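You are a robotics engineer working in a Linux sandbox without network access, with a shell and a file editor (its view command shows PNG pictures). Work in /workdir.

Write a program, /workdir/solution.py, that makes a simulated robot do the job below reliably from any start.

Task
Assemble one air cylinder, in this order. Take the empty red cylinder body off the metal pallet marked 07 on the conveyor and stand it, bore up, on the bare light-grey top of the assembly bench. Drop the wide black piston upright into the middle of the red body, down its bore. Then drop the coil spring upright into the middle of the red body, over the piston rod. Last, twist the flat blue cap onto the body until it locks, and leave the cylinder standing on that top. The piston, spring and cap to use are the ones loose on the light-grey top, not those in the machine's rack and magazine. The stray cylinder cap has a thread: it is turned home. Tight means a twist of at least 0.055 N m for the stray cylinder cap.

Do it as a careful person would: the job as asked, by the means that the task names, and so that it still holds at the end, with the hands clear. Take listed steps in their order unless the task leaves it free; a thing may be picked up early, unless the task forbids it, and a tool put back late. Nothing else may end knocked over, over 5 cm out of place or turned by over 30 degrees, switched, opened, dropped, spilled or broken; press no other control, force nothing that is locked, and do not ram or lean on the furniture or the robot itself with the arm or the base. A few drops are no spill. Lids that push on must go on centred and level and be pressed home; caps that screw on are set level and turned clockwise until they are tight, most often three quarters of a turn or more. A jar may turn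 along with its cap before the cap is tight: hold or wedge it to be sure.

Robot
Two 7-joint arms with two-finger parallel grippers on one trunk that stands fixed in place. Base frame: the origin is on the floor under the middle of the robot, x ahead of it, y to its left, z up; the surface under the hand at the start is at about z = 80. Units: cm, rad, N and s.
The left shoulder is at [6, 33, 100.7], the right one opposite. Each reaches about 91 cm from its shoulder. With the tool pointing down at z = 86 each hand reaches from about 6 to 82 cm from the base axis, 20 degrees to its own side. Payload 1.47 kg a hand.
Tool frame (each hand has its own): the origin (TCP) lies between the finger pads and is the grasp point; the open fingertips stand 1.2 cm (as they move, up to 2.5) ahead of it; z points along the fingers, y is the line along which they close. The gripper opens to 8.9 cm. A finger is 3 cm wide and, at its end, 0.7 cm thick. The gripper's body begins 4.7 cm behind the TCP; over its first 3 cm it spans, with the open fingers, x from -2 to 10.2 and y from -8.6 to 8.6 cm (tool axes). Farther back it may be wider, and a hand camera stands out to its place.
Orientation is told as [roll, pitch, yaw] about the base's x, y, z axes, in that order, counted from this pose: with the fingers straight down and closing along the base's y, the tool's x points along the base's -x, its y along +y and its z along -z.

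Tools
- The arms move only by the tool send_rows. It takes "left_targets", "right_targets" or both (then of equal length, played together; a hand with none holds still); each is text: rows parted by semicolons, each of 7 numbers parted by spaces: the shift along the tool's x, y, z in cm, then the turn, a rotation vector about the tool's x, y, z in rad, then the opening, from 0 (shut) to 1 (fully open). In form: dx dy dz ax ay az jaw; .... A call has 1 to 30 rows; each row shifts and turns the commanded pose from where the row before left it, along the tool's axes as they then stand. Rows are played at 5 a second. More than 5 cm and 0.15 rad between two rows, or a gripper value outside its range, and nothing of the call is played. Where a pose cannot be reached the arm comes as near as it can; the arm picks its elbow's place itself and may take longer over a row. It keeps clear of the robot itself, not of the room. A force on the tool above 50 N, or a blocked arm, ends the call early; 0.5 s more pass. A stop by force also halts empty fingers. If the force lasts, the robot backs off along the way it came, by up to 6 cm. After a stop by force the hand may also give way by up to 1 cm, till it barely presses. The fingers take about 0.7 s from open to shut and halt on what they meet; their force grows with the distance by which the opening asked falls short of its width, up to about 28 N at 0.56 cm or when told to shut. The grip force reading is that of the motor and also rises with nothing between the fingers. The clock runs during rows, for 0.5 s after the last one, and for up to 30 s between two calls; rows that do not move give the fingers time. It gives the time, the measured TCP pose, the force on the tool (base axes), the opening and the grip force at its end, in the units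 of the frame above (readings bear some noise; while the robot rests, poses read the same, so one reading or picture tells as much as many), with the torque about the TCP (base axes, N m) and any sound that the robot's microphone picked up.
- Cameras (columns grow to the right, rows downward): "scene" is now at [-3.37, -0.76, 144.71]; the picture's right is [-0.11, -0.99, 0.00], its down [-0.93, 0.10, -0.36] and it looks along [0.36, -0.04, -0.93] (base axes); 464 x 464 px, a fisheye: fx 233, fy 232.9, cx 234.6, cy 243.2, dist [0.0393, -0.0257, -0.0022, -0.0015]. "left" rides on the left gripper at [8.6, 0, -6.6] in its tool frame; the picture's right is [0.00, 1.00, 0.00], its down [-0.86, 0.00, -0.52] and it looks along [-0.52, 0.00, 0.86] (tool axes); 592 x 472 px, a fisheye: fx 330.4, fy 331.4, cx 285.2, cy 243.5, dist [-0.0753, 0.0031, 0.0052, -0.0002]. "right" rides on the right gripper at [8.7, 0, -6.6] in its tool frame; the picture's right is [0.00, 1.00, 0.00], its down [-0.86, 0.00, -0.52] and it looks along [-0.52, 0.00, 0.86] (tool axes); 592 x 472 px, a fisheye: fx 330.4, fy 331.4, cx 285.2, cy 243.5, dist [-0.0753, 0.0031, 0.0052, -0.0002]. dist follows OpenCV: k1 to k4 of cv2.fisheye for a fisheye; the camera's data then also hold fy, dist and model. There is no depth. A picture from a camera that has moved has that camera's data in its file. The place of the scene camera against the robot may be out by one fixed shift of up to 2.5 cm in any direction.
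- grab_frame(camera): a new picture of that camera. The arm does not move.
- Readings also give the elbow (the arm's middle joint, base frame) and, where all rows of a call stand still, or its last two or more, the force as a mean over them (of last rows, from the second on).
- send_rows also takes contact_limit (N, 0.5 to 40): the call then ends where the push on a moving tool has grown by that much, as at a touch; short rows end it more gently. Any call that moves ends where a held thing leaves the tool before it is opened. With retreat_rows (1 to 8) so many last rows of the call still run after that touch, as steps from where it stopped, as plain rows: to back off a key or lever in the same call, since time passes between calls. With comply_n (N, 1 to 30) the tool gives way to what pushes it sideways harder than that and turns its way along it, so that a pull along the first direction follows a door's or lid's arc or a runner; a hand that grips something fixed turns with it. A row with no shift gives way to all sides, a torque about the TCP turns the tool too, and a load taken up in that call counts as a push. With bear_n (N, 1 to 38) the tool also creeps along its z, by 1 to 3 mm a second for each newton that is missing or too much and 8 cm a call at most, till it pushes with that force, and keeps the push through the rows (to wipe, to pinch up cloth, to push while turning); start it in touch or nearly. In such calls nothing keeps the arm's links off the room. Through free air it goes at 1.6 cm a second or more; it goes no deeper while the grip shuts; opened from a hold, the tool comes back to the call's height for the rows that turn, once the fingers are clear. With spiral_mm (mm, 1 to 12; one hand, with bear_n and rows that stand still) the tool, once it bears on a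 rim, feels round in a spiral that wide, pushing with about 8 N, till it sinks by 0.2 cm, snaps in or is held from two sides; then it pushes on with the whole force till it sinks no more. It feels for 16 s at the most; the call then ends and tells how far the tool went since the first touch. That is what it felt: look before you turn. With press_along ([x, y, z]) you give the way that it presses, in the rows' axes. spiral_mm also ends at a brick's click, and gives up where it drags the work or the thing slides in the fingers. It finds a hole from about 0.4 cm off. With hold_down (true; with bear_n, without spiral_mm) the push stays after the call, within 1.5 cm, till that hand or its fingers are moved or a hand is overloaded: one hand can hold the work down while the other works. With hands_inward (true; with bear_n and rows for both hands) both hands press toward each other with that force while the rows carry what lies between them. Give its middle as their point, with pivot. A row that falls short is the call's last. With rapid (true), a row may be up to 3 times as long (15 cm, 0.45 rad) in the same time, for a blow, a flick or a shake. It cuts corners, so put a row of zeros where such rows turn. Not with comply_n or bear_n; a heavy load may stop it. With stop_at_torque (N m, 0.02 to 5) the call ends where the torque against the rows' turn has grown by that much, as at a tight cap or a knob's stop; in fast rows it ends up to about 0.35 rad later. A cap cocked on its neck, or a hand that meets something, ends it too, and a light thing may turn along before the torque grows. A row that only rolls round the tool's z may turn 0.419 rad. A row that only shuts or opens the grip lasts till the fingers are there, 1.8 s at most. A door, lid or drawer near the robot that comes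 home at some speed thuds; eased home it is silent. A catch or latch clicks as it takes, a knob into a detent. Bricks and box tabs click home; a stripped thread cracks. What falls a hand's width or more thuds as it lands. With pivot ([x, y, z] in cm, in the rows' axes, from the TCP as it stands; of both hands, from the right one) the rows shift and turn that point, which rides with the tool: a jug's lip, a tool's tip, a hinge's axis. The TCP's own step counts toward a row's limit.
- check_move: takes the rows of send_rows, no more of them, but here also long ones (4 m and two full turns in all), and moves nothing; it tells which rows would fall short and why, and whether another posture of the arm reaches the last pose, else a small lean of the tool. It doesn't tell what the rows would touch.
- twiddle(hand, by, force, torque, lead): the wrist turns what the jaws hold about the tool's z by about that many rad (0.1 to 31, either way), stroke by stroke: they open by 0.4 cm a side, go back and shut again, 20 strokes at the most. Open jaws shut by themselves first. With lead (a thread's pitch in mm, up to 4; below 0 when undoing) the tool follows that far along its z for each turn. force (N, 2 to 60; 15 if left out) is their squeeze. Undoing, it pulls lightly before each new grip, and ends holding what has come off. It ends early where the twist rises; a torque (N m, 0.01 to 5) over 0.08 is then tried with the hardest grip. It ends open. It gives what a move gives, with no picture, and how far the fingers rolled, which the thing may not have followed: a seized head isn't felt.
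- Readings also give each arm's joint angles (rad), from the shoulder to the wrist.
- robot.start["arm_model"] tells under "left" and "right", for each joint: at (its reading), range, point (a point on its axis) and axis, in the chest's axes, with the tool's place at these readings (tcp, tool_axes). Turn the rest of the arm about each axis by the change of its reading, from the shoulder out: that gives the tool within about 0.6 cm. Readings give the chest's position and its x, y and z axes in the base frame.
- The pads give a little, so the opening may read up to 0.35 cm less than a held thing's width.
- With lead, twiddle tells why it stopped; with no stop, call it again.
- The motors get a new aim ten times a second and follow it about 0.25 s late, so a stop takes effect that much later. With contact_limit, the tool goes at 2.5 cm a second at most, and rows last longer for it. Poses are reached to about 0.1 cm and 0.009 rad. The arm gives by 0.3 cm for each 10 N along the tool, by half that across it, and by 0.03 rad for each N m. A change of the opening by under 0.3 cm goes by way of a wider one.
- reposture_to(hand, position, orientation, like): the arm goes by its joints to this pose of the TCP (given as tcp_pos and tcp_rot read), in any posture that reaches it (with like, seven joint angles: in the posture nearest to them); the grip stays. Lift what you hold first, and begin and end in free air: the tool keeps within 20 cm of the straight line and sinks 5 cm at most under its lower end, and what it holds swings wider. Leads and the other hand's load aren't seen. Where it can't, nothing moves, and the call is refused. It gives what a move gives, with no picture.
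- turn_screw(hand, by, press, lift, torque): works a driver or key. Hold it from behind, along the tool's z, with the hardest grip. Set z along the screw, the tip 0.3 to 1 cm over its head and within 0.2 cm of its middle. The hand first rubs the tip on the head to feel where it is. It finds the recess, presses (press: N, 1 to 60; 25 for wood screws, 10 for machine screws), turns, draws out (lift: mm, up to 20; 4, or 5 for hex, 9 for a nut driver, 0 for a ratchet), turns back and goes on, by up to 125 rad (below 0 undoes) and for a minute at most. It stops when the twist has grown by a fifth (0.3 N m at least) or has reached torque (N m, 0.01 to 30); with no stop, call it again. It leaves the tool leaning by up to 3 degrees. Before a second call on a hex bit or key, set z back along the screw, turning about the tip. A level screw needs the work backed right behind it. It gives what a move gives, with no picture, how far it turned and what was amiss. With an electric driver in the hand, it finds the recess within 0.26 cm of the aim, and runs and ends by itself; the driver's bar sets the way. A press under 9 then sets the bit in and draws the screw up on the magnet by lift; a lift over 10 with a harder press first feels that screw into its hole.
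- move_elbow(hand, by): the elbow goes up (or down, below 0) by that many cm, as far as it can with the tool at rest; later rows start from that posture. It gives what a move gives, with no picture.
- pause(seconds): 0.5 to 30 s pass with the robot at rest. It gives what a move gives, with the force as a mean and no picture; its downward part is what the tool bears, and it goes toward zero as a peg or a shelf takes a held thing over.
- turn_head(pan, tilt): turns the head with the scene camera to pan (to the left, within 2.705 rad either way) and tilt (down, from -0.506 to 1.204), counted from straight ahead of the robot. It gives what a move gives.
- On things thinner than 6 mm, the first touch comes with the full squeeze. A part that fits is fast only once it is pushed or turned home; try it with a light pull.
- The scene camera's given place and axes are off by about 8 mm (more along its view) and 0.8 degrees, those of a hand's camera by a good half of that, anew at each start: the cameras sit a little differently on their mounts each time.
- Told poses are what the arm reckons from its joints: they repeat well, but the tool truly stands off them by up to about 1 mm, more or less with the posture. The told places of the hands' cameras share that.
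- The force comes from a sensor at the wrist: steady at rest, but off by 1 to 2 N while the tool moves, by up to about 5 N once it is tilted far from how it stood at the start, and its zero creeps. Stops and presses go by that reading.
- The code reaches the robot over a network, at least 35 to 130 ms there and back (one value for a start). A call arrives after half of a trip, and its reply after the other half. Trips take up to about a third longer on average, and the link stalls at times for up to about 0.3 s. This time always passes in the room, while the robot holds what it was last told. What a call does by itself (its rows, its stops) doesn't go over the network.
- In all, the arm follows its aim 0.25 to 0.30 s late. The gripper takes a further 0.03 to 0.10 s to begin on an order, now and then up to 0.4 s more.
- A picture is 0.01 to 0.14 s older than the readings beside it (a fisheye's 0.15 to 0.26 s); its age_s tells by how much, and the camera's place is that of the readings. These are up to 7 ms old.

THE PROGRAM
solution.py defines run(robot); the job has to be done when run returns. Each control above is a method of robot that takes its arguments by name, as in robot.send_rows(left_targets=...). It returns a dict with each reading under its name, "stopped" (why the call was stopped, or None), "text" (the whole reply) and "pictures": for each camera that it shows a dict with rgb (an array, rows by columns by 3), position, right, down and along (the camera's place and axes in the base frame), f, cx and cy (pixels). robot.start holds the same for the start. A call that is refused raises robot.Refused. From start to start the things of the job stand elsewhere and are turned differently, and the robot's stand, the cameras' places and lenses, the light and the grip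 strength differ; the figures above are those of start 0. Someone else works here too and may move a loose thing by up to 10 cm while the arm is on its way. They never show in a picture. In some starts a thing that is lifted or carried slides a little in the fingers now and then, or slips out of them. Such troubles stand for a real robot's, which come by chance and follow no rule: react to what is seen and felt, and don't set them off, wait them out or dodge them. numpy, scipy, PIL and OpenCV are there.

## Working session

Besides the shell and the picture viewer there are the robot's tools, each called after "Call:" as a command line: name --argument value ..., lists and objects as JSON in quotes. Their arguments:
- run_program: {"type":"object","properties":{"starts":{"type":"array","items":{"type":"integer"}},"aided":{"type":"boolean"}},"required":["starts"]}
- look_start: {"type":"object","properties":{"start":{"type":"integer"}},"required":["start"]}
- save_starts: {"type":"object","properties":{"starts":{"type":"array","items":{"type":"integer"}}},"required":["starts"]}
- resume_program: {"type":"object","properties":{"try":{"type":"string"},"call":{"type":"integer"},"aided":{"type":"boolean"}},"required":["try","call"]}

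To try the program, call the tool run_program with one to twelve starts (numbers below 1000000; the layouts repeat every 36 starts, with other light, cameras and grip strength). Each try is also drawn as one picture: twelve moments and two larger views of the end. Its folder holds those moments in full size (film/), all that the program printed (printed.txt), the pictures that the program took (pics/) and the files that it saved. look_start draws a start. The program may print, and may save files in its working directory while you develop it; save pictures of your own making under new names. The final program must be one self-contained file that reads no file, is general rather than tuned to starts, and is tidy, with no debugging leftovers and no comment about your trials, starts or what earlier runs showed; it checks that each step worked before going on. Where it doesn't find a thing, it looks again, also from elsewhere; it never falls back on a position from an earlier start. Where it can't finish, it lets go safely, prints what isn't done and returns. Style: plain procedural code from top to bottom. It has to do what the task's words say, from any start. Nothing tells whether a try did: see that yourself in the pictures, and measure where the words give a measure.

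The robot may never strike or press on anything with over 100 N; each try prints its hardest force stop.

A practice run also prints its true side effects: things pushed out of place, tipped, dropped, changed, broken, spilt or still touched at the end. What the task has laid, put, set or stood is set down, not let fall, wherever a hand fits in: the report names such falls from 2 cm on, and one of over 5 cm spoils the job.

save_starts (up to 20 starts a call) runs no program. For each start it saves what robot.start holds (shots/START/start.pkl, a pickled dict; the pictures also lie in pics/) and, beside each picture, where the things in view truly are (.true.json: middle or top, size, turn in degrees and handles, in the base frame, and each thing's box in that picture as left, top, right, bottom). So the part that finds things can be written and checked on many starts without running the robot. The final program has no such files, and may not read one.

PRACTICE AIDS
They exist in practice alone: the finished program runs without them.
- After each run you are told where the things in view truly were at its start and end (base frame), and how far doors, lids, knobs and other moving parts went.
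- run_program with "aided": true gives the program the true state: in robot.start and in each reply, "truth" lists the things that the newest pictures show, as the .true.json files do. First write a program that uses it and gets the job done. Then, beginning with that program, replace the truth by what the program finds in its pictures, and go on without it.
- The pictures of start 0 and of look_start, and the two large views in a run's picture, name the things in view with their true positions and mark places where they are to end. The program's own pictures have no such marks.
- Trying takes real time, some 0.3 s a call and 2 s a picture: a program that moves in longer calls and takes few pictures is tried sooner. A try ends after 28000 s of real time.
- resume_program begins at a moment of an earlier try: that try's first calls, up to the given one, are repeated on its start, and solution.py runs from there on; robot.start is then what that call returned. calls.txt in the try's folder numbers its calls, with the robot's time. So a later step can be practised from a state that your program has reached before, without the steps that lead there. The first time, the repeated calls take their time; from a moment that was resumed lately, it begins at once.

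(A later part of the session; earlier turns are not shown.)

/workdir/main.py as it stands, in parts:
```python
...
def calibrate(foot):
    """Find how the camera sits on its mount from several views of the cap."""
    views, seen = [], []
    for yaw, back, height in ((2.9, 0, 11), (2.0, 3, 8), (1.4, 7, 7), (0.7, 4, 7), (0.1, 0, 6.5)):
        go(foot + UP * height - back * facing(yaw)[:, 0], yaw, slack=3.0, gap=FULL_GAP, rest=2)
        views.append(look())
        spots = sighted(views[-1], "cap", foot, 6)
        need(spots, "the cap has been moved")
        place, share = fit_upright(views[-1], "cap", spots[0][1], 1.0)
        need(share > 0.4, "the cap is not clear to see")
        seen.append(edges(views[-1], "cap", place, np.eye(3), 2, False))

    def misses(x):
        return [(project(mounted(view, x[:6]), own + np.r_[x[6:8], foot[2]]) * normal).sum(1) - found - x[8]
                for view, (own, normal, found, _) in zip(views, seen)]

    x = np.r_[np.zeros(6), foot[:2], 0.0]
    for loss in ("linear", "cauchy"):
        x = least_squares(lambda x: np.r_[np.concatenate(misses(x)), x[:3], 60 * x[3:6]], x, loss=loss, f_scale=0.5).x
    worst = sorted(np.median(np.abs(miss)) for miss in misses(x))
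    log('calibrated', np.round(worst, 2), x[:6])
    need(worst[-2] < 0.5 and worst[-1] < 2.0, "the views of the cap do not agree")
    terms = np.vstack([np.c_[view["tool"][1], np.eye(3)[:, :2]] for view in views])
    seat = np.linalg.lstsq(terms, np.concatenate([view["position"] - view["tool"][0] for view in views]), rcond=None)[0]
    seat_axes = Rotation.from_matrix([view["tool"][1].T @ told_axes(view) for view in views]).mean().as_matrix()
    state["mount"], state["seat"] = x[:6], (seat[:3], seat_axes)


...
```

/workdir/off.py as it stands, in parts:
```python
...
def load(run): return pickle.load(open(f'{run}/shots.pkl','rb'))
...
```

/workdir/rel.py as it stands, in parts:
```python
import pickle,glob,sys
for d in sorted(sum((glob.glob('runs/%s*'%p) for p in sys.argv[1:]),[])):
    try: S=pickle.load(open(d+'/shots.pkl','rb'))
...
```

Call:
run_program --starts '[2016,2017,2018,2019,2020,2021,2022,2023,2024,2025,2026,2027]' --aided false

```text
start 2016: the program ran to its end; ended at 208 s after 133 calls; force stops 0; side effects: none; picture: runs/032_start2016/film.png
truly, at the start (base frame, cm): wide-bore cylinder body middle [64.8, 36.5, 98.1], turned -78.0 degrees; bench top top [36.5, -37.3, 80.0], turned -90.0 degrees; wide piston middle [49.5, 2.5, 81.0], turned -52.0 degrees; coil spring middle [45.6, -6.7, 80.7], turned 93.0 degrees; stray cylinder cap middle [48.5, -2.3, 80.4], turned -90.0 degrees
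truly, at the end (base frame, cm): wide-bore cylinder body middle [42.6, 7.4, 81.2], turned -104.0 degrees; bench top top [36.5, -37.3, 80.0], turned -90.0 degrees; wide piston middle [42.7, 7.5, 81.3], turned -67.0 degrees; stray cylinder cap middle [42.6, 7.4, 82.5], turned -12.0 degrees; gauge lever middle [60.6, -47.3, 94.0], turned to -0.0 degrees (shut 0.0, open 55.0); right plug front thumb screw middle [63.4, -18.8, 86.0], turned to 0.0 degrees (shut 0.0, open 270.0); right signal plug middle [65.7, -18.8, 85.1], turned -90.0 degrees; gauge zero key middle [66.0, -51.7, 96.1], slid to -0.0 (shut 0.0, open 0.3); right signal cable middle [69.1, -16.1, 86.2]; right plug rear thumb screw middle [68.0, -18.8, 86.0], turned to 0.0 degrees (shut 0.0, open 270.0)
truly, parts that move: gauge lever turns from 0 (shut) to 55 (open) degrees: -0 at the start, -0 to -0 on the way, -0 at the end; left plug front thumb screw turns from 0 (shut) to 270 (open) degrees: 0 at the start, 0 to 0 on the way, 0 at the end; left plug rear thumb screw turns from 0 (shut) to 270 (open) degrees: 0 at the start, 0 to 0 on the way, 0 at the end; right plug front thumb screw turns from 0 (shut) to 270 (open) degrees: 0 at the start, 0 to 0 on the way, 0 at the end; right plug rear thumb screw turns from 0 (shut) to 270 (open) degrees: 0 at the start, 0 to 0 on the way, 0 at the end; spring shuttle slides from 0 (shut) to 76 (open) mm: 0 at the start, 0 to 0 on the way, 0 at the end; stopper pin slides from 0 (shut) to 17 (open) mm: 0 at the start, 0 to 0 on the way, 0 at the end; left clamp knob turns from 0 (shut) to 90 (open) degrees: 0 at the start, 0 to 0 on the way, 0 at the end
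The cylinder is assembled.

start 2017: the program ran to its end; ended at 197 s after 136 calls; force stops 0; side effects: none; picture: runs/032_start2017/film.png
truly, at the start (base frame, cm): wide-bore cylinder body middle [64.7, 36.5, 98.1], turned -78.0 degrees; bench top top [36.5, -37.3, 80.0], turned -90.0 degrees; wide piston middle [43.9, 11.2, 81.0], turned 154.0 degrees; coil spring middle [39.8, -14.1, 80.7], turned 161.0 degrees
truly, at the end (base frame, cm): wide-bore cylinder body middle [41.7, 2.9, 81.2], turned -101.0 degrees; bench top top [36.5, -37.3, 80.0], turned -90.0 degrees; wide piston middle [41.7, 2.9, 81.3], turned 123.0 degrees; coil spring middle [41.6, 3.0, 81.5], turned 141.0 degrees; stray cylinder cap middle [41.7, 2.9, 82.5], turned -12.0 degrees; gauge lever middle [60.7, -47.2, 94.0], turned to -0.0 degrees (shut 0.0, open 55.0); right plug front thumb screw middle [63.4, -18.8, 86.0], turned to 0.0 degrees (shut 0.0, open 270.0); right signal plug middle [65.7, -18.8, 85.1], turned -90.0 degrees; right signal cable middle [69.1, -16.1, 86.2]; right plug rear thumb screw middle [68.0, -18.8, 86.0], turned to 0.0 degrees (shut 0.0, open 270.0); gauge zero key middle [66.0, -51.7, 96.1], slid to -0.0 (shut 0.0, open 0.3)
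truly, parts that move: gauge lever turns from 0 (shut) to 55 (open) degrees: -0 at the start, -0 to -0 on the way, -0 at the end; left plug front thumb screw turns from 0 (shut) to 270 (open) degrees: 0 at the start, 0 to 0 on the way, 0 at the end; left plug rear thumb screw turns from 0 (shut) to 270 (open) degrees: 0 at the start, 0 to 0 on the way, 0 at the end; right plug front thumb screw turns from 0 (shut) to 270 (open) degrees: 0 at the start, 0 to 0 on the way, 0 at the end; right plug rear thumb screw turns from 0 (shut) to 270 (open) degrees: 0 at the start, 0 to 0 on the way, 0 at the end; spring shuttle slides from 0 (shut) to 76 (open) mm: 0 at the start, 0 to 0 on the way, 0 at the end; left clamp knob turns from 0 (shut) to 90 (open) degrees: 0 at the start, 0 to 0 on the way, 0 at the end; stopper pin slides from 0 (shut) to 17 (open) mm: 0 at the start, 0 to 0 on the way, 0 at the end
The cylinder is assembled.

start 2018: the program ran to its end; ended at 220 s after 158 calls; force stops 0; side effects: none; picture: runs/032_start2018/film.png
truly, at the start (base frame, cm): wide-bore cylinder body middle [64.8, 36.5, 98.1], turned -78.0 degrees; bench top top [36.5, -37.3, 80.0], turned -90.0 degrees; wide piston middle [34.4, 11.8, 81.0], turned -77.0 degrees; coil spring middle [40.9, -10.4, 80.7], turned 163.0 degrees; stray cylinder cap middle [48.5, -2.3, 80.4], turned -90.0 degrees; right signal plug middle [65.7, -18.8, 85.1], turned -90.0 degrees; workpiece pallet middle [70.5, 39.8, 95.4], turned -90.0 degrees; right signal cable middle [69.1, -16.1, 86.2]
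truly, at the end (base frame, cm): wide-bore cylinder body middle [42.2, 6.7, 81.2], turned -104.0 degrees; bench top top [36.5, -37.3, 80.0], turned -90.0 degrees; wide piston middle [42.2, 6.7, 81.3], turned -166.0 degrees; stray cylinder cap middle [42.2, 6.7, 82.5], turned -126.0 degrees; gauge lever middle [60.6, -47.3, 94.0], turned to -0.0 degrees (shut 0.0, open 55.0); right plug front thumb screw middle [63.4, -18.8, 86.0], turned to 0.0 degrees (shut 0.0, open 270.0); right signal plug middle [65.7, -18.8, 85.1], turned -90.0 degrees; gauge zero key middle [66.0, -51.7, 96.1], slid to -0.0 (shut 0.0, open 0.3); right signal cable middle [69.1, -16.1, 86.2]; right plug rear thumb screw middle [68.0, -18.8, 86.0], turned to 0.0 degrees (shut 0.0, open 270.0)
truly, parts that move: gauge lever turns from 0 (shut) to 55 (open) degrees: -0 at the start, -0 to -0 on the way, -0 at the end; left plug front thumb screw turns from 0 (shut) to 270 (open) degrees: 0 at the start, 0 to 0 on the way, 0 at the end; left plug rear thumb screw turns from 0 (shut) to 270 (open) degrees: 0 at the start, 0 to 0 on the way, 0 at the end; right plug front thumb screw turns from 0 (shut) to 270 (open) degrees: 0 at the start, 0 to 0 on the way, 0 at the end; right plug rear thumb screw turns from 0 (shut) to 270 (open) degrees: 0 at the start, 0 to 0 on the way, 0 at the end; spring shuttle slides from 0 (shut) to 76 (open) mm: 0 at the start, 0 to 0 on the way, 0 at the end; stopper pin slides from 0 (shut) to 17 (open) mm: 0 at the start, 0 to 0 on the way, 0 at the end; left clamp knob turns from 0 (shut) to 90 (open) degrees: 0 at the start, 0 to 0 on the way, 0 at the end
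drop_in: the spring has been moved
The cylinder is assembled.

start 2019: the program ran to its end; ended at 191 s after 136 calls; force stops 0; side effects: none; picture: runs/032_start2019/film.png
truly, at the start (base frame, cm): wide-bore cylinder body middle [64.8, 36.5, 98.1], turned -78.0 degrees; bench top top [36.5, -37.3, 80.0], turned -90.0 degrees; wide piston middle [47.0, 22.6, 81.0], turned 34.0 degrees; coil spring middle [30.1, 15.1, 80.7], turned -122.0 degrees; workpiece pallet middle [70.5, 39.8, 95.4], turned -90.0 degrees; stray cylinder cap middle [48.5, -2.3, 80.4], turned -90.0 degrees
truly, at the end (base frame, cm): wide-bore cylinder body middle [42.5, 8.1, 81.2], turned -100.0 degrees; bench top top [36.5, -37.3, 80.0], turned -90.0 degrees; wide piston middle [42.5, 8.1, 81.3], turned -17.0 degrees; stray cylinder cap middle [42.5, 8.1, 82.5], turned -135.0 degrees; gauge lever middle [60.6, -47.3, 94.0], turned to -0.0 degrees (shut 0.0, open 55.0); right plug front thumb screw middle [63.4, -18.8, 86.0], turned to 0.0 degrees (shut 0.0, open 270.0); gauge zero key middle [66.0, -51.7, 96.1], slid to -0.0 (shut 0.0, open 0.3); right signal plug middle [65.7, -18.8, 85.1], turned -90.0 degrees; right signal cable middle [69.1, -16.1, 86.2]; right plug rear thumb screw middle [68.0, -18.8, 86.0], turned to 0.0 degrees (shut 0.0, open 270.0)
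truly, parts that move: gauge lever turns from 0 (shut) to 55 (open) degrees: -0 at the start, -0 to -0 on the way, -0 at the end; right plug front thumb screw turns from 0 (shut) to 270 (open) degrees: 0 at the start, 0 to 0 on the way, 0 at the end; left plug front thumb screw turns from 0 (shut) to 270 (open) degrees: 0 at the start, 0 to 0 on the way, 0 at the end; left plug rear thumb screw turns from 0 (shut) to 270 (open) degrees: 0 at the start, 0 to 0 on the way, 0 at the end; right plug rear thumb screw turns from 0 (shut) to 270 (open) degrees: 0 at the start, 0 to 0 on the way, 0 at the end; spring shuttle slides from 0 (shut) to 76 (open) mm: 0 at the start, 0 to 0 on the way, 0 at the end; left clamp knob turns from 0 (shut) to 90 (open) degrees: 0 at the start, 0 to 0 on the way, 0 at the end; stopper pin slides from 0 (shut) to 17 (open) mm: 0 at the start, 0 to 0 on the way, 0 at the end
The cylinder is assembled.

start 2020: the program ran to its end; ended at 197 s after 136 calls; force stops 0; side effects: none; picture: runs/032_start2020/film.png
truly, at the start (base frame, cm): wide-bore cylinder body middle [64.8, 36.5, 98.1], turned -78.0 degrees; bench top top [36.5, -37.3, 80.0], turned -90.0 degrees; wide piston middle [54.1, 9.7, 81.0], turned 109.0 degrees; coil spring middle [27.0, 16.3, 80.7], turned -171.0 degrees; stray cylinder cap middle [48.5, -2.3, 80.4], turned -90.0 degrees; right plug front thumb screw middle [63.4, -18.8, 86.0], turned to 0.0 degrees (shut 0.0, open 270.0); right signal plug middle [65.7, -18.8, 85.1], turned -90.0 degrees; right signal cable middle [69.1, -16.1, 86.2]
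truly, at the end (base frame, cm): wide-bore cylinder body middle [43.2, 11.4, 81.2], turned -104.0 degrees; bench top top [36.5, -37.3, 80.0], turned -90.0 degrees; wide piston middle [43.3, 11.3, 81.3], turned 80.0 degrees; stray cylinder cap middle [43.2, 11.4, 82.5], turned -141.0 degrees; gauge lever middle [60.6, -47.3, 94.0], turned to -0.0 degrees (shut 0.0, open 55.0); gauge zero key middle [66.0, -51.7, 96.1], slid to -0.0 (shut 0.0, open 0.3); right plug front thumb screw middle [63.4, -18.8, 86.0], turned to 0.0 degrees (shut 0.0, open 270.0); right signal plug middle [65.7, -18.8, 85.1], turned -90.0 degrees; right signal cable middle [69.1, -16.1, 86.2]
truly, parts that move: right plug front thumb screw turns from 0 (shut) to 270 (open) degrees: 0 at the start, 0 to 0 on the way, 0 at the end; gauge lever turns from 0 (shut) to 55 (open) degrees: -0 at the start, -0 to -0 on the way, -0 at the end; left plug front thumb screw turns from 0 (shut) to 270 (open) degrees: 0 at the start, 0 to 0 on the way, 0 at the end; left plug rear thumb screw turns from 0 (shut) to 270 (open) degrees: 0 at the start, 0 to 0 on the way, 0 at the end; right plug rear thumb screw turns from 0 (shut) to 270 (open) degrees: 0 at the start, 0 to 0 on the way, 0 at the end; spring shuttle slides from 0 (shut) to 76 (open) mm: 0 at the start, 0 to 0 on the way, 0 at the end; left clamp knob turns from 0 (shut) to 90 (open) degrees: 0 at the start, 0 to 0 on the way, 0 at the end; stopper pin slides from 0 (shut) to 17 (open) mm: 0 at the start, 0 to 0 on the way, 0 at the end
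The cylinder is assembled.

start 2021: the program ran to its end; ended at 198 s after 140 calls; force stops 0; side effects: none; picture: runs/032_start2021/film.png
truly, at the start (base frame, cm): wide-bore cylinder body middle [74.8, 36.5, 98.1], turned -78.0 degrees; bench top top [46.5, -37.3, 80.0], turned -90.0 degrees; wide piston middle [42.0, 22.7, 81.0], turned -13.0 degrees; coil spring middle [50.1, 18.1, 80.7], turned 37.0 degrees; stray cylinder cap middle [58.5, -2.3, 80.4], turned -90.0 degrees
truly, at the end (base frame, cm): bench top top [46.5, -37.3, 80.0], turned -90.0 degrees; wide piston middle [42.8, 8.8, 81.3], turned -71.0 degrees; stray cylinder cap middle [42.8, 8.8, 82.5], turned -12.0 degrees
truly, parts that move: left plug front thumb screw turns from 0 (shut) to 270 (open) degrees: 0 at the start, 0 to 0 on the way, 0 at the end; left plug rear thumb screw turns from 0 (shut) to 270 (open) degrees: 0 at the start, 0 to 0 on the way, 0 at the end; right plug front thumb screw turns from 0 (shut) to 270 (open) degrees: 0 at the start, 0 to 0 on the way, 0 at the end; right plug rear thumb screw turns from 0 (shut) to 270 (open) degrees: 0 at the start, 0 to 0 on the way, 0 at the end; spring shuttle slides from 0 (shut) to 76 (open) mm: 0 at the start, 0 to 0 on the way, 0 at the end; left clamp knob turns from 0 (shut) to 90 (open) degrees: 0 at the start, 0 to 0 on the way, 0 at the end; coupler strap slides from 0 (shut) to 8 (open) mm: 0 at the start, 0 to 0 on the way, 0 at the end; right clamp knob turns from 0 (shut) to 90 (open) degrees: 0 at the start, 0 to 0 on the way, 0 at the end
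The cylinder is assembled.

start 2022: the program ran to its end; ended at 238 s after 162 calls; force stops 0; side effects: none; picture: runs/032_start2022/film.png
truly, at the start (base frame, cm): wide-bore cylinder body middle [69.8, 36.5, 98.1], turned -78.0 degrees; bench top top [41.5, -37.3, 80.0], turned -90.0 degrees; wide piston middle [51.5, 17.3, 81.0], turned -173.0 degrees; coil spring middle [48.1, 19.0, 80.7], turned 134.0 degrees; stray cylinder cap middle [53.5, -2.3, 80.4], turned -90.0 degrees
truly, at the end (base frame, cm): wide-bore cylinder body middle [43.4, 2.2, 81.2], turned -114.0 degrees; bench top top [41.5, -37.3, 80.0], turned -90.0 degrees; wide piston middle [43.4, 2.2, 81.3], turned -146.0 degrees; stray cylinder cap middle [43.4, 2.2, 82.5], turned -11.0 degrees; right plug front thumb screw middle [68.4, -18.8, 86.0], turned to 0.0 degrees (shut 0.0, open 270.0); gauge lever middle [65.6, -47.3, 94.0], turned to -0.0 degrees (shut 0.0, open 55.0); right signal plug middle [70.7, -18.8, 85.1], turned -90.0 degrees; right signal cable middle [74.1, -16.1, 86.2]; right plug rear thumb screw middle [73.0, -18.8, 86.0], turned to 0.0 degrees (shut 0.0, open 270.0)
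truly, parts that move: gauge lever turns from 0 (shut) to 55 (open) degrees: -0 at the start, -0 to -0 on the way, -0 at the end; left plug front thumb screw turns from 0 (shut) to 270 (open) degrees: 0 at the start, 0 to 0 on the way, 0 at the end; left plug rear thumb screw turns from 0 (shut) to 270 (open) degrees: 0 at the start, 0 to 0 on the way, 0 at the end; right plug front thumb screw turns from 0 (shut) to 270 (open) degrees: 0 at the start, 0 to 0 on the way, 0 at the end; right plug rear thumb screw turns from 0 (shut) to 270 (open) degrees: 0 at the start, 0 to 0 on the way, 0 at the end; spring shuttle slides from 0 (shut) to 76 (open) mm: 0 at the start, 0 to 0 on the way, 0 at the end; left clamp knob turns from 0 (shut) to 90 (open) degrees: 0 at the start, 0 to 0 on the way, 0 at the end; coupler strap slides from 0 (shut) to 8 (open) mm: 0 at the start, 0 to 0 on the way, 0 at the end
stand_body: the body is not in the fingers
The cylinder is assembled.

start 2023: the program ran to its end; ended at 200 s after 136 calls; force stops 0; side effects: none; picture: runs/032_start2023/film.png
truly, at the start (base frame, cm): wide-bore cylinder body middle [64.7, 36.5, 98.1], turned -78.0 degrees; bench top top [36.5, -37.3, 80.0], turned -90.0 degrees; wide piston middle [47.2, 9.3, 81.0], turned -89.0 degrees; coil spring middle [52.2, 3.5, 80.7], turned -81.0 degrees; stray cylinder cap middle [48.5, -2.3, 80.4], turned -90.0 degrees; right plug front thumb screw middle [63.4, -18.8, 86.0], turned to 0.0 degrees (shut 0.0, open 270.0)
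truly, at the end (base frame, cm): wide-bore cylinder body middle [41.3, 2.9, 81.2], turned -101.0 degrees; bench top top [36.5, -37.3, 80.0], turned -90.0 degrees; wide piston middle [41.3, 2.9, 81.3], turned -104.0 degrees; stray cylinder cap middle [41.3, 2.9, 82.5], turned -12.0 degrees; gauge lever middle [60.7, -47.2, 94.0], turned to -0.0 degrees (shut 0.0, open 55.0); right plug front thumb screw middle [63.4, -18.8, 86.0], turned to 0.0 degrees (shut 0.0, open 270.0); right signal plug middle [65.7, -18.8, 85.1], turned -90.0 degrees; right signal cable middle [69.1, -16.1, 86.2]; right plug rear thumb screw middle [68.0, -18.8, 86.0], turned to 0.0 degrees (shut 0.0, open 270.0); gauge zero key middle [66.0, -51.7, 96.1], slid to -0.0 (shut 0.0, open 0.3)
truly, parts that move: right plug front thumb screw turns from 0 (shut) to 270 (open) degrees: 0 at the start, 0 to 0 on the way, 0 at the end; gauge lever turns from 0 (shut) to 55 (open) degrees: -0 at the start, -0 to -0 on the way, -0 at the end; left plug front thumb screw turns from 0 (shut) to 270 (open) degrees: 0 at the start, 0 to 0 on the way, 0 at the end; left plug rear thumb screw turns from 0 (shut) to 270 (open) degrees: 0 at the start, 0 to 0 on the way, 0 at the end; right plug rear thumb screw turns from 0 (shut) to 270 (open) degrees: 0 at the start, 0 to 0 on the way, 0 at the end; spring shuttle slides from 0 (shut) to 76 (open) mm: 0 at the start, 0 to 0 on the way, 0 at the end; left clamp knob turns from 0 (shut) to 90 (open) degrees: 0 at the start, 0 to 0 on the way, 0 at the end; stopper pin slides from 0 (shut) to 17 (open) mm: 0 at the start, 0 to 0 on the way, 0 at the end
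The cylinder is assembled.

start 2024: the program ran to its end; ended at 201 s after 133 calls; force stops 0; side effects: none; picture: runs/032_start2024/film.png
truly, at the start (base frame, cm): wide-bore cylinder body middle [64.8, 36.5, 98.1], turned -78.0 degrees; bench top top [36.5, -37.3, 80.0], turned -90.0 degrees; wide piston middle [42.4, 20.2, 81.0], turned 3.0 degrees; coil spring middle [39.0, -6.8, 80.7], turned -7.0 degrees; stray cylinder cap middle [48.5, -2.3, 80.4], turned -90.0 degrees; right plug front thumb screw middle [63.4, -18.8, 86.0], turned to 0.0 degrees (shut 0.0, open 270.0); right signal plug middle [65.7, -18.8, 85.1], turned -90.0 degrees; right signal cable middle [69.1, -16.1, 86.2]; right plug rear thumb screw middle [68.0, -18.8, 86.0], turned to 0.0 degrees (shut 0.0, open 270.0)
truly, at the end (base frame, cm): wide-bore cylinder body middle [42.8, 10.4, 81.2], turned -101.0 degrees; bench top top [36.5, -37.3, 80.0], turned -90.0 degrees; wide piston middle [42.8, 10.5, 81.3], turned -27.0 degrees; stray cylinder cap middle [42.8, 10.4, 82.5], turned -11.0 degrees; gauge lever middle [60.6, -47.3, 94.0], turned to -0.0 degrees (shut 0.0, open 55.0); right plug front thumb screw middle [63.4, -18.8, 86.0], turned to 0.0 degrees (shut 0.0, open 270.0); gauge zero key middle [66.0, -51.7, 96.1], slid to -0.0 (shut 0.0, open 0.3); right signal plug middle [65.7, -18.8, 85.1], turned -90.0 degrees; right signal cable middle [69.1, -16.1, 86.2]
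truly, parts that move: right plug front thumb screw turns from 0 (shut) to 270 (open) degrees: 0 at the start, 0 to 0 on the way, 0 at the end; right plug rear thumb screw turns from 0 (shut) to 270 (open) degrees: 0 at the start, 0 to 0 on the way, 0 at the end; gauge lever turns from 0 (shut) to 55 (open) degrees: -0 at the start, -0 to -0 on the way, -0 at the end; left plug front thumb screw turns from 0 (shut) to 270 (open) degrees: 0 at the start, 0 to 0 on the way, 0 at the end; left plug rear thumb screw turns from 0 (shut) to 270 (open) degrees: 0 at the start, 0 to 0 on the way, 0 at the end; spring shuttle slides from 0 (shut) to 76 (open) mm: 0 at the start, 0 to 0 on the way, 0 at the end; left clamp knob turns from 0 (shut) to 90 (open) degrees: 0 at the start, 0 to 0 on the way, 0 at the end; stopper pin slides from 0 (shut) to 17 (open) mm: 0 at the start, 0 to 0 on the way, 0 at the end
The cylinder is assembled.

start 2025: the program ran to its end; ended at 185 s after 135 calls; force stops 0; side effects: none; picture: runs/032_start2025/film.png
truly, at the start (base frame, cm): wide-bore cylinder body middle [64.8, 36.5, 98.1], turned -78.0 degrees; bench top top [36.5, -37.3, 80.0], turned -90.0 degrees; wide piston middle [37.9, -7.9, 81.0], turned -57.0 degrees; coil spring middle [31.5, -2.5, 80.7], turned 86.0 degrees; stray cylinder cap middle [48.5, -2.3, 80.4], turned -90.0 degrees
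truly, at the end (base frame, cm): wide-bore cylinder body middle [42.2, 7.7, 81.2], turned -100.0 degrees; bench top top [36.5, -37.3, 80.0], turned -90.0 degrees; wide piston middle [42.2, 7.7, 81.3], turned -136.0 degrees; stray cylinder cap middle [42.2, 7.7, 82.5], turned -125.0 degrees; gauge lever middle [60.6, -47.3, 94.0], turned to -0.0 degrees (shut 0.0, open 55.0); right plug front thumb screw middle [63.4, -18.8, 86.0], turned to 0.0 degrees (shut 0.0, open 270.0); gauge zero key middle [66.0, -51.7, 96.1], slid to -0.0 (shut 0.0, open 0.3); right signal plug middle [65.7, -18.8, 85.1], turned -90.0 degrees; right signal cable middle [69.1, -16.1, 86.2]; right plug rear thumb screw middle [68.0, -18.8, 86.0], turned to 0.0 degrees (shut 0.0, open 270.0)
truly, parts that move: gauge lever turns from 0 (shut) to 55 (open) degrees: -0 at the start, -0 to -0 on the way, -0 at the end; left plug front thumb screw turns from 0 (shut) to 270 (open) degrees: 0 at the start, 0 to 0 on the way, 0 at the end; left plug rear thumb screw turns from 0 (shut) to 270 (open) degrees: 0 at the start, 0 to 0 on the way, 0 at the end; right plug front thumb screw turns from 0 (shut) to 270 (open) degrees: 0 at the start, 0 to 0 on the way, 0 at the end; right plug rear thumb screw turns from 0 (shut) to 270 (open) degrees: 0 at the start, 0 to 0 on the way, 0 at the end; spring shuttle slides from 0 (shut) to 76 (open) mm: 0 at the start, 0 to 0 on the way, 0 at the end; stopper pin slides from 0 (shut) to 17 (open) mm: 0 at the start, 0 to 0 on the way, 0 at the end; left clamp knob turns from 0 (shut) to 90 (open) degrees: 0 at the start, 0 to 0 on the way, 0 at the end
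The cylinder is assembled.

start 2026: the program ran to its end; ended at 197 s after 136 calls; force stops 0; side effects: none; picture: runs/032_start2026/film.png
truly, at the start (base frame, cm): wide-bore cylinder body middle [69.8, 41.5, 98.1], turned -78.0 degrees; bench top top [41.5, -32.3, 80.0], turned -90.0 degrees; wide piston middle [35.2, 27.0, 81.0], turned 62.0 degrees; coil spring middle [31.3, 14.8, 80.7], turned 98.0 degrees; stray cylinder cap middle [53.5, 2.7, 80.4], turned -90.0 degrees
truly, at the end (base frame, cm): wide-bore cylinder body middle [42.6, 9.4, 81.2], turned -100.0 degrees; bench top top [41.5, -32.3, 80.0], turned -90.0 degrees; wide piston middle [42.5, 9.5, 81.3], turned 11.0 degrees; stray cylinder cap middle [42.6, 9.4, 82.5], turned -137.0 degrees; gauge lever middle [65.6, -42.3, 94.0], turned to -0.0 degrees (shut 0.0, open 55.0); right plug front thumb screw middle [68.4, -13.8, 86.0], turned to 0.0 degrees (shut 0.0, open 270.0); right signal plug middle [70.7, -13.8, 85.1], turned -90.0 degrees
truly, parts that move: gauge lever turns from 0 (shut) to 55 (open) degrees: -0 at the start, -0 to -0 on the way, -0 at the end; right plug front thumb screw turns from 0 (shut) to 270 (open) degrees: 0 at the start, 0 to 0 on the way, 0 at the end; left plug front thumb screw turns from 0 (shut) to 270 (open) degrees: 0 at the start, 0 to 0 on the way, 0 at the end; left plug rear thumb screw turns from 0 (shut) to 270 (open) degrees: 0 at the start, 0 to 0 on the way, 0 at the end; right plug rear thumb screw turns from 0 (shut) to 270 (open) degrees: 0 at the start, 0 to 0 on the way, 0 at the end; spring shuttle slides from 0 (shut) to 76 (open) mm: 0 at the start, 0 to 0 on the way, 0 at the end; left clamp knob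 turns from 0 (shut) to 90 (open) degrees: 0 at the start, 0 to 0 on the way, 0 at the end; coupler strap slides from 0 (shut) to 8 (open) mm: 0 at the start, 0 to 0 on the way, 0 at the end
The cylinder is assembled.

start 2027: the program ran to its end; ended at 196 s after 137 calls; force stops 0; side effects: none; picture: runs/032_start2027/film.png
truly, at the start (base frame, cm): wide-bore cylinder body middle [69.8, 36.5, 98.1], turned -78.0 degrees; bench top top [41.5, -37.3, 80.0], turned -90.0 degrees; wide piston middle [37.6, 17.7, 81.0], turned 170.0 degrees; coil spring middle [44.5, -9.6, 80.7], turned -6.0 degrees; stray cylinder cap middle [53.5, -2.3, 80.4], turned -90.0 degrees
truly, at the end (base frame, cm): wide-bore cylinder body middle [42.7, 8.8, 81.2], turned -102.0 degrees; bench top top [41.5, -37.3, 80.0], turned -90.0 degrees; wide piston middle [42.7, 8.9, 81.3], turned 151.0 degrees; stray cylinder cap middle [42.7, 8.8, 82.5], turned -12.0 degrees; gauge lever middle [65.6, -47.3, 94.0], turned to -0.0 degrees (shut 0.0, open 55.0); right plug front thumb screw middle [68.4, -18.8, 86.0], turned to 0.0 degrees (shut 0.0, open 270.0)
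truly, parts that move: gauge lever turns from 0 (shut) to 55 (open) degrees: -0 at the start, -0 to -0 on the way, -0 at the end; left plug front thumb screw turns from 0 (shut) to 270 (open) degrees: 0 at the start, 0 to 0 on the way, 0 at the end; left plug rear thumb screw turns from 0 (shut) to 270 (open) degrees: 0 at the start, 0 to 0 on the way, 0 at the end; right plug front thumb screw turns from 0 (shut) to 270 (open) degrees: 0 at the start, 0 to 0 on the way, 0 at the end; right plug rear thumb screw turns from 0 (shut) to 270 (open) degrees: 0 at the start, 0 to 0 on the way, 0 at the end; spring shuttle slides from 0 (shut) to 76 (open) mm: 0 at the start, 0 to 0 on the way, 0 at the end; left clamp knob turns from 0 (shut) to 90 (open) degrees: 0 at the start, 0 to 0 on the way, 0 at the end; coupler strap slides from 0 (shut) to 8 (open) mm: 0 at the start, 0 to 0 on the way, 0 at the end
The cylinder is assembled.
```

```bash
cd /workdir && ls runs/032_start2016/pics | head -5; cat > bore.py <<'E'
import glob,sys,json,numpy as np,cv2
from PIL import Image
tiles=[]
for d in sorted(glob.glob('runs/%s*'%sys.argv[1])):
    best=None; last=None
    for p in sorted(glob.glob(d+'/pics/*left.png')):
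        im=np.array(Image.open(p).convert('RGB')).astype(float)
        J=json.load(open(p[:-4]+'.json'))
        o=np.array(J['position']); A=np.stack([J['right'],J['down'],J['along']],1)
        if not 94<o[2]<98: continue
        l=np.array([0,0,-1.0])@A; r=np.hypot(*l[:2]); a=np.arctan2(r,l[2])
        u,v=(l[:2]/r*a*J['f']+[J['cx'],J['cy']]).astype(int)
        c=im[max(v-70,0):v+70,max(u-70,0):u+70]
        if c.shape[:2]!=(140,140): continue
        if ((c[...,0]>1.7*c[...,1])&(c[...,0]>50)).mean()>0.12: best=c
        last=c
    t=np.vstack([cv2.resize(np.clip(x,0,255).astype(np.uint8),(240,240),interpolation=cv2.INTER_CUBIC) if x is not None else np.zeros((240,240,3),np.uint8) for x in (best,last)])
    cv2.putText(t,d[-4:],(4,20),0,0.7,(0,160,0),2); tiles.append(t)
while len(tiles)%6: tiles.append(np.zeros_like(tiles[0]))
Image.fromarray(np.vstack([np.hstack(tiles[i:i+6]) for i in range(0,len(tiles),6)])).save('v/bore.png')
E
python3 bore.py 032
```

```text
000_left.json
000_left.png
000_right.json
000_right.png
000_scene.json
```

View /workdir/v/bore.png

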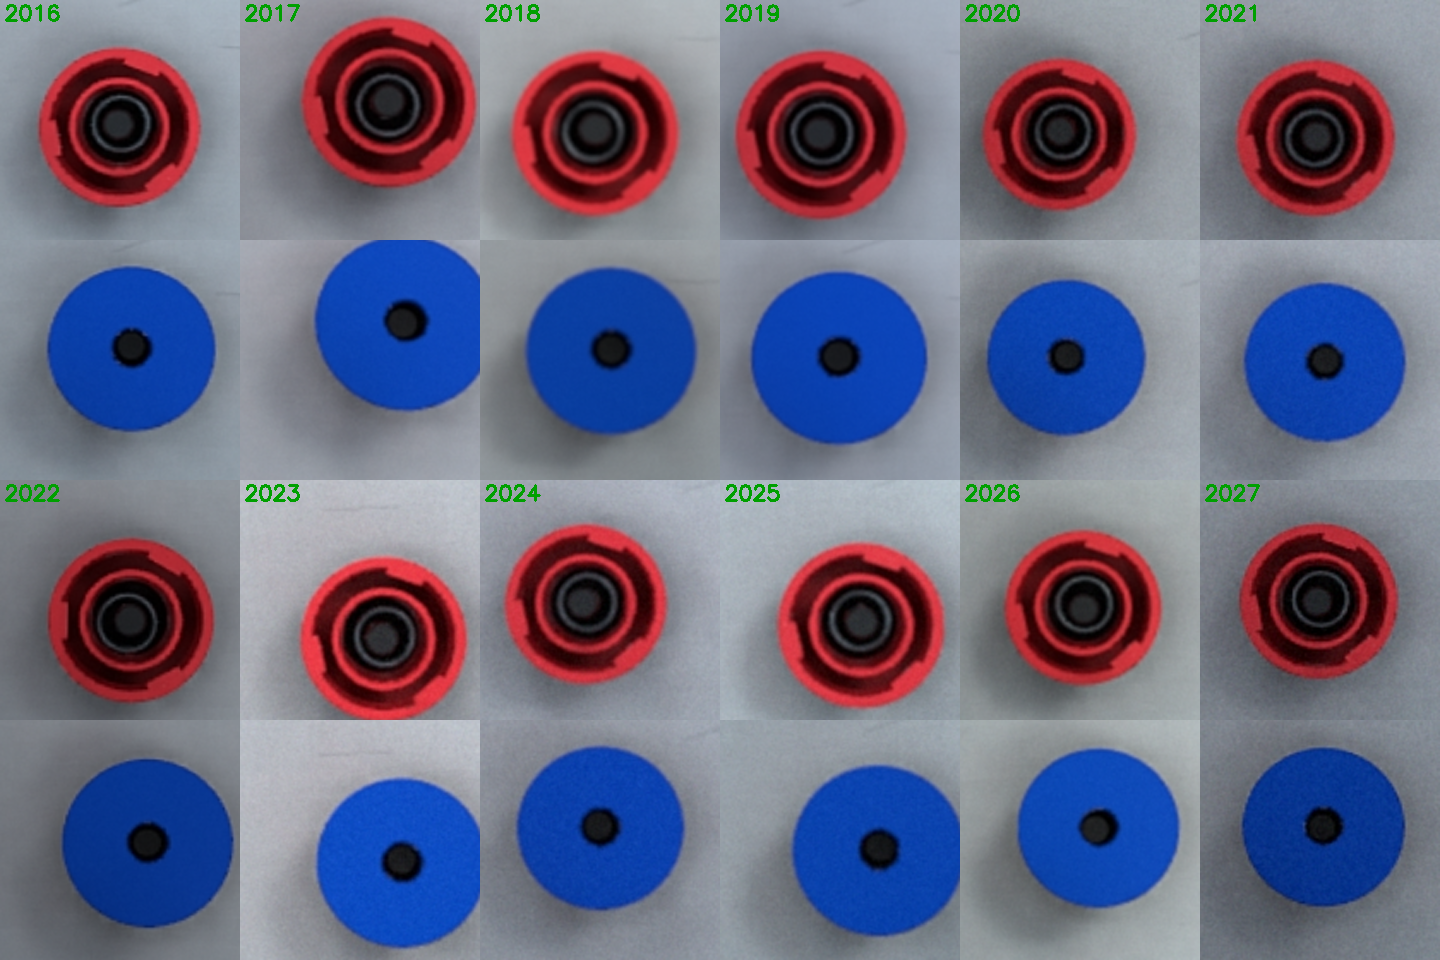

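View /workdir/runs/032_start2022/film.png

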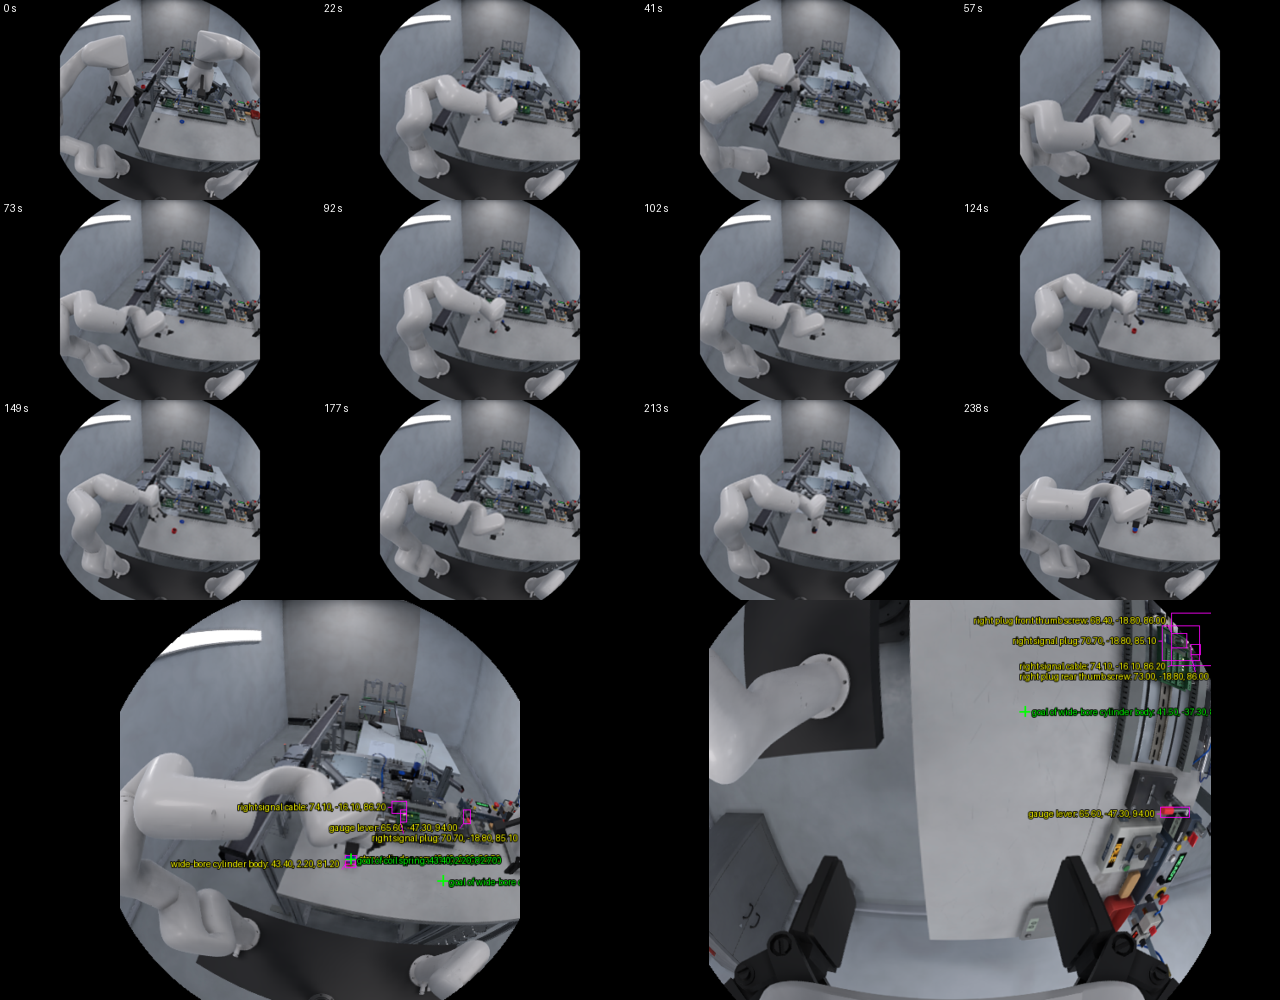

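```bash
cd /workdir && cat > seq.py <<'E'
import glob,sys,json,numpy as np,cv2
from PIL import Image
d,a,b=sys.argv[1],int(sys.argv[2]),int(sys.argv[3])
P=sorted(glob.glob('runs/%s/pics/*left.png'%d))[a:b]
tiles=[]
for k,p in enumerate(P):
    t=cv2.resize(np.array(Image.open(p).convert('RGB')),(355,283),interpolation=cv2.INTER_AREA)
    J=json.load(open(p[:-4]+'.json'))
    cv2.putText(t,'%d %s %s'%(a+k,p.split('/')[-1][:3],np.round(J['position'],1)),(4,16),0,0.5,(0,255,0),1); tiles.append(t)
while len(tiles)%4: tiles.append(np.zeros_like(tiles[0]))
Image.fromarray(np.vstack([np.hstack(tiles[i:i+4]) for i in range(0,len(tiles),4)])).save('v/seq.png')
E
python3 seq.py 032_start2022 8 16; sed -n 20,50p runs/032_start2022/calls.txt | tr '\n' ';'
```

```text
20 30.5 s grab_frame;21 32.6 s send_rows;22 32.7 s grab_frame;23 34.8 s send_rows;24 37.8 s send_rows;25 40.6 s send_rows;26 42.6 s send_rows;27 42.7 s grab_frame;28 44.4 s send_rows;29 44.5 s grab_frame;30 46.4 s send_rows;31 49.2 s send_rows;32 50.5 s send_rows;33 51.7 s send_rows;34 54.3 s send_rows;35 56.7 s send_rows;36 56.8 s grab_frame;37 58.9 s send_rows;38 59.7 s send_rows;39 60.7 s send_rows;40 62.5 s send_rows;41 63.9 s send_rows;42 66.7 s send_rows;43 67.5 s send_rows;44 69.2 s reposture_to;45 70.6 s send_rows;46 70.7 s grab_frame;47 72.9 s send_rows;48 73.0 s grab_frame;49 77.2 s send_rows;50 77.3 s grab_frame;
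```

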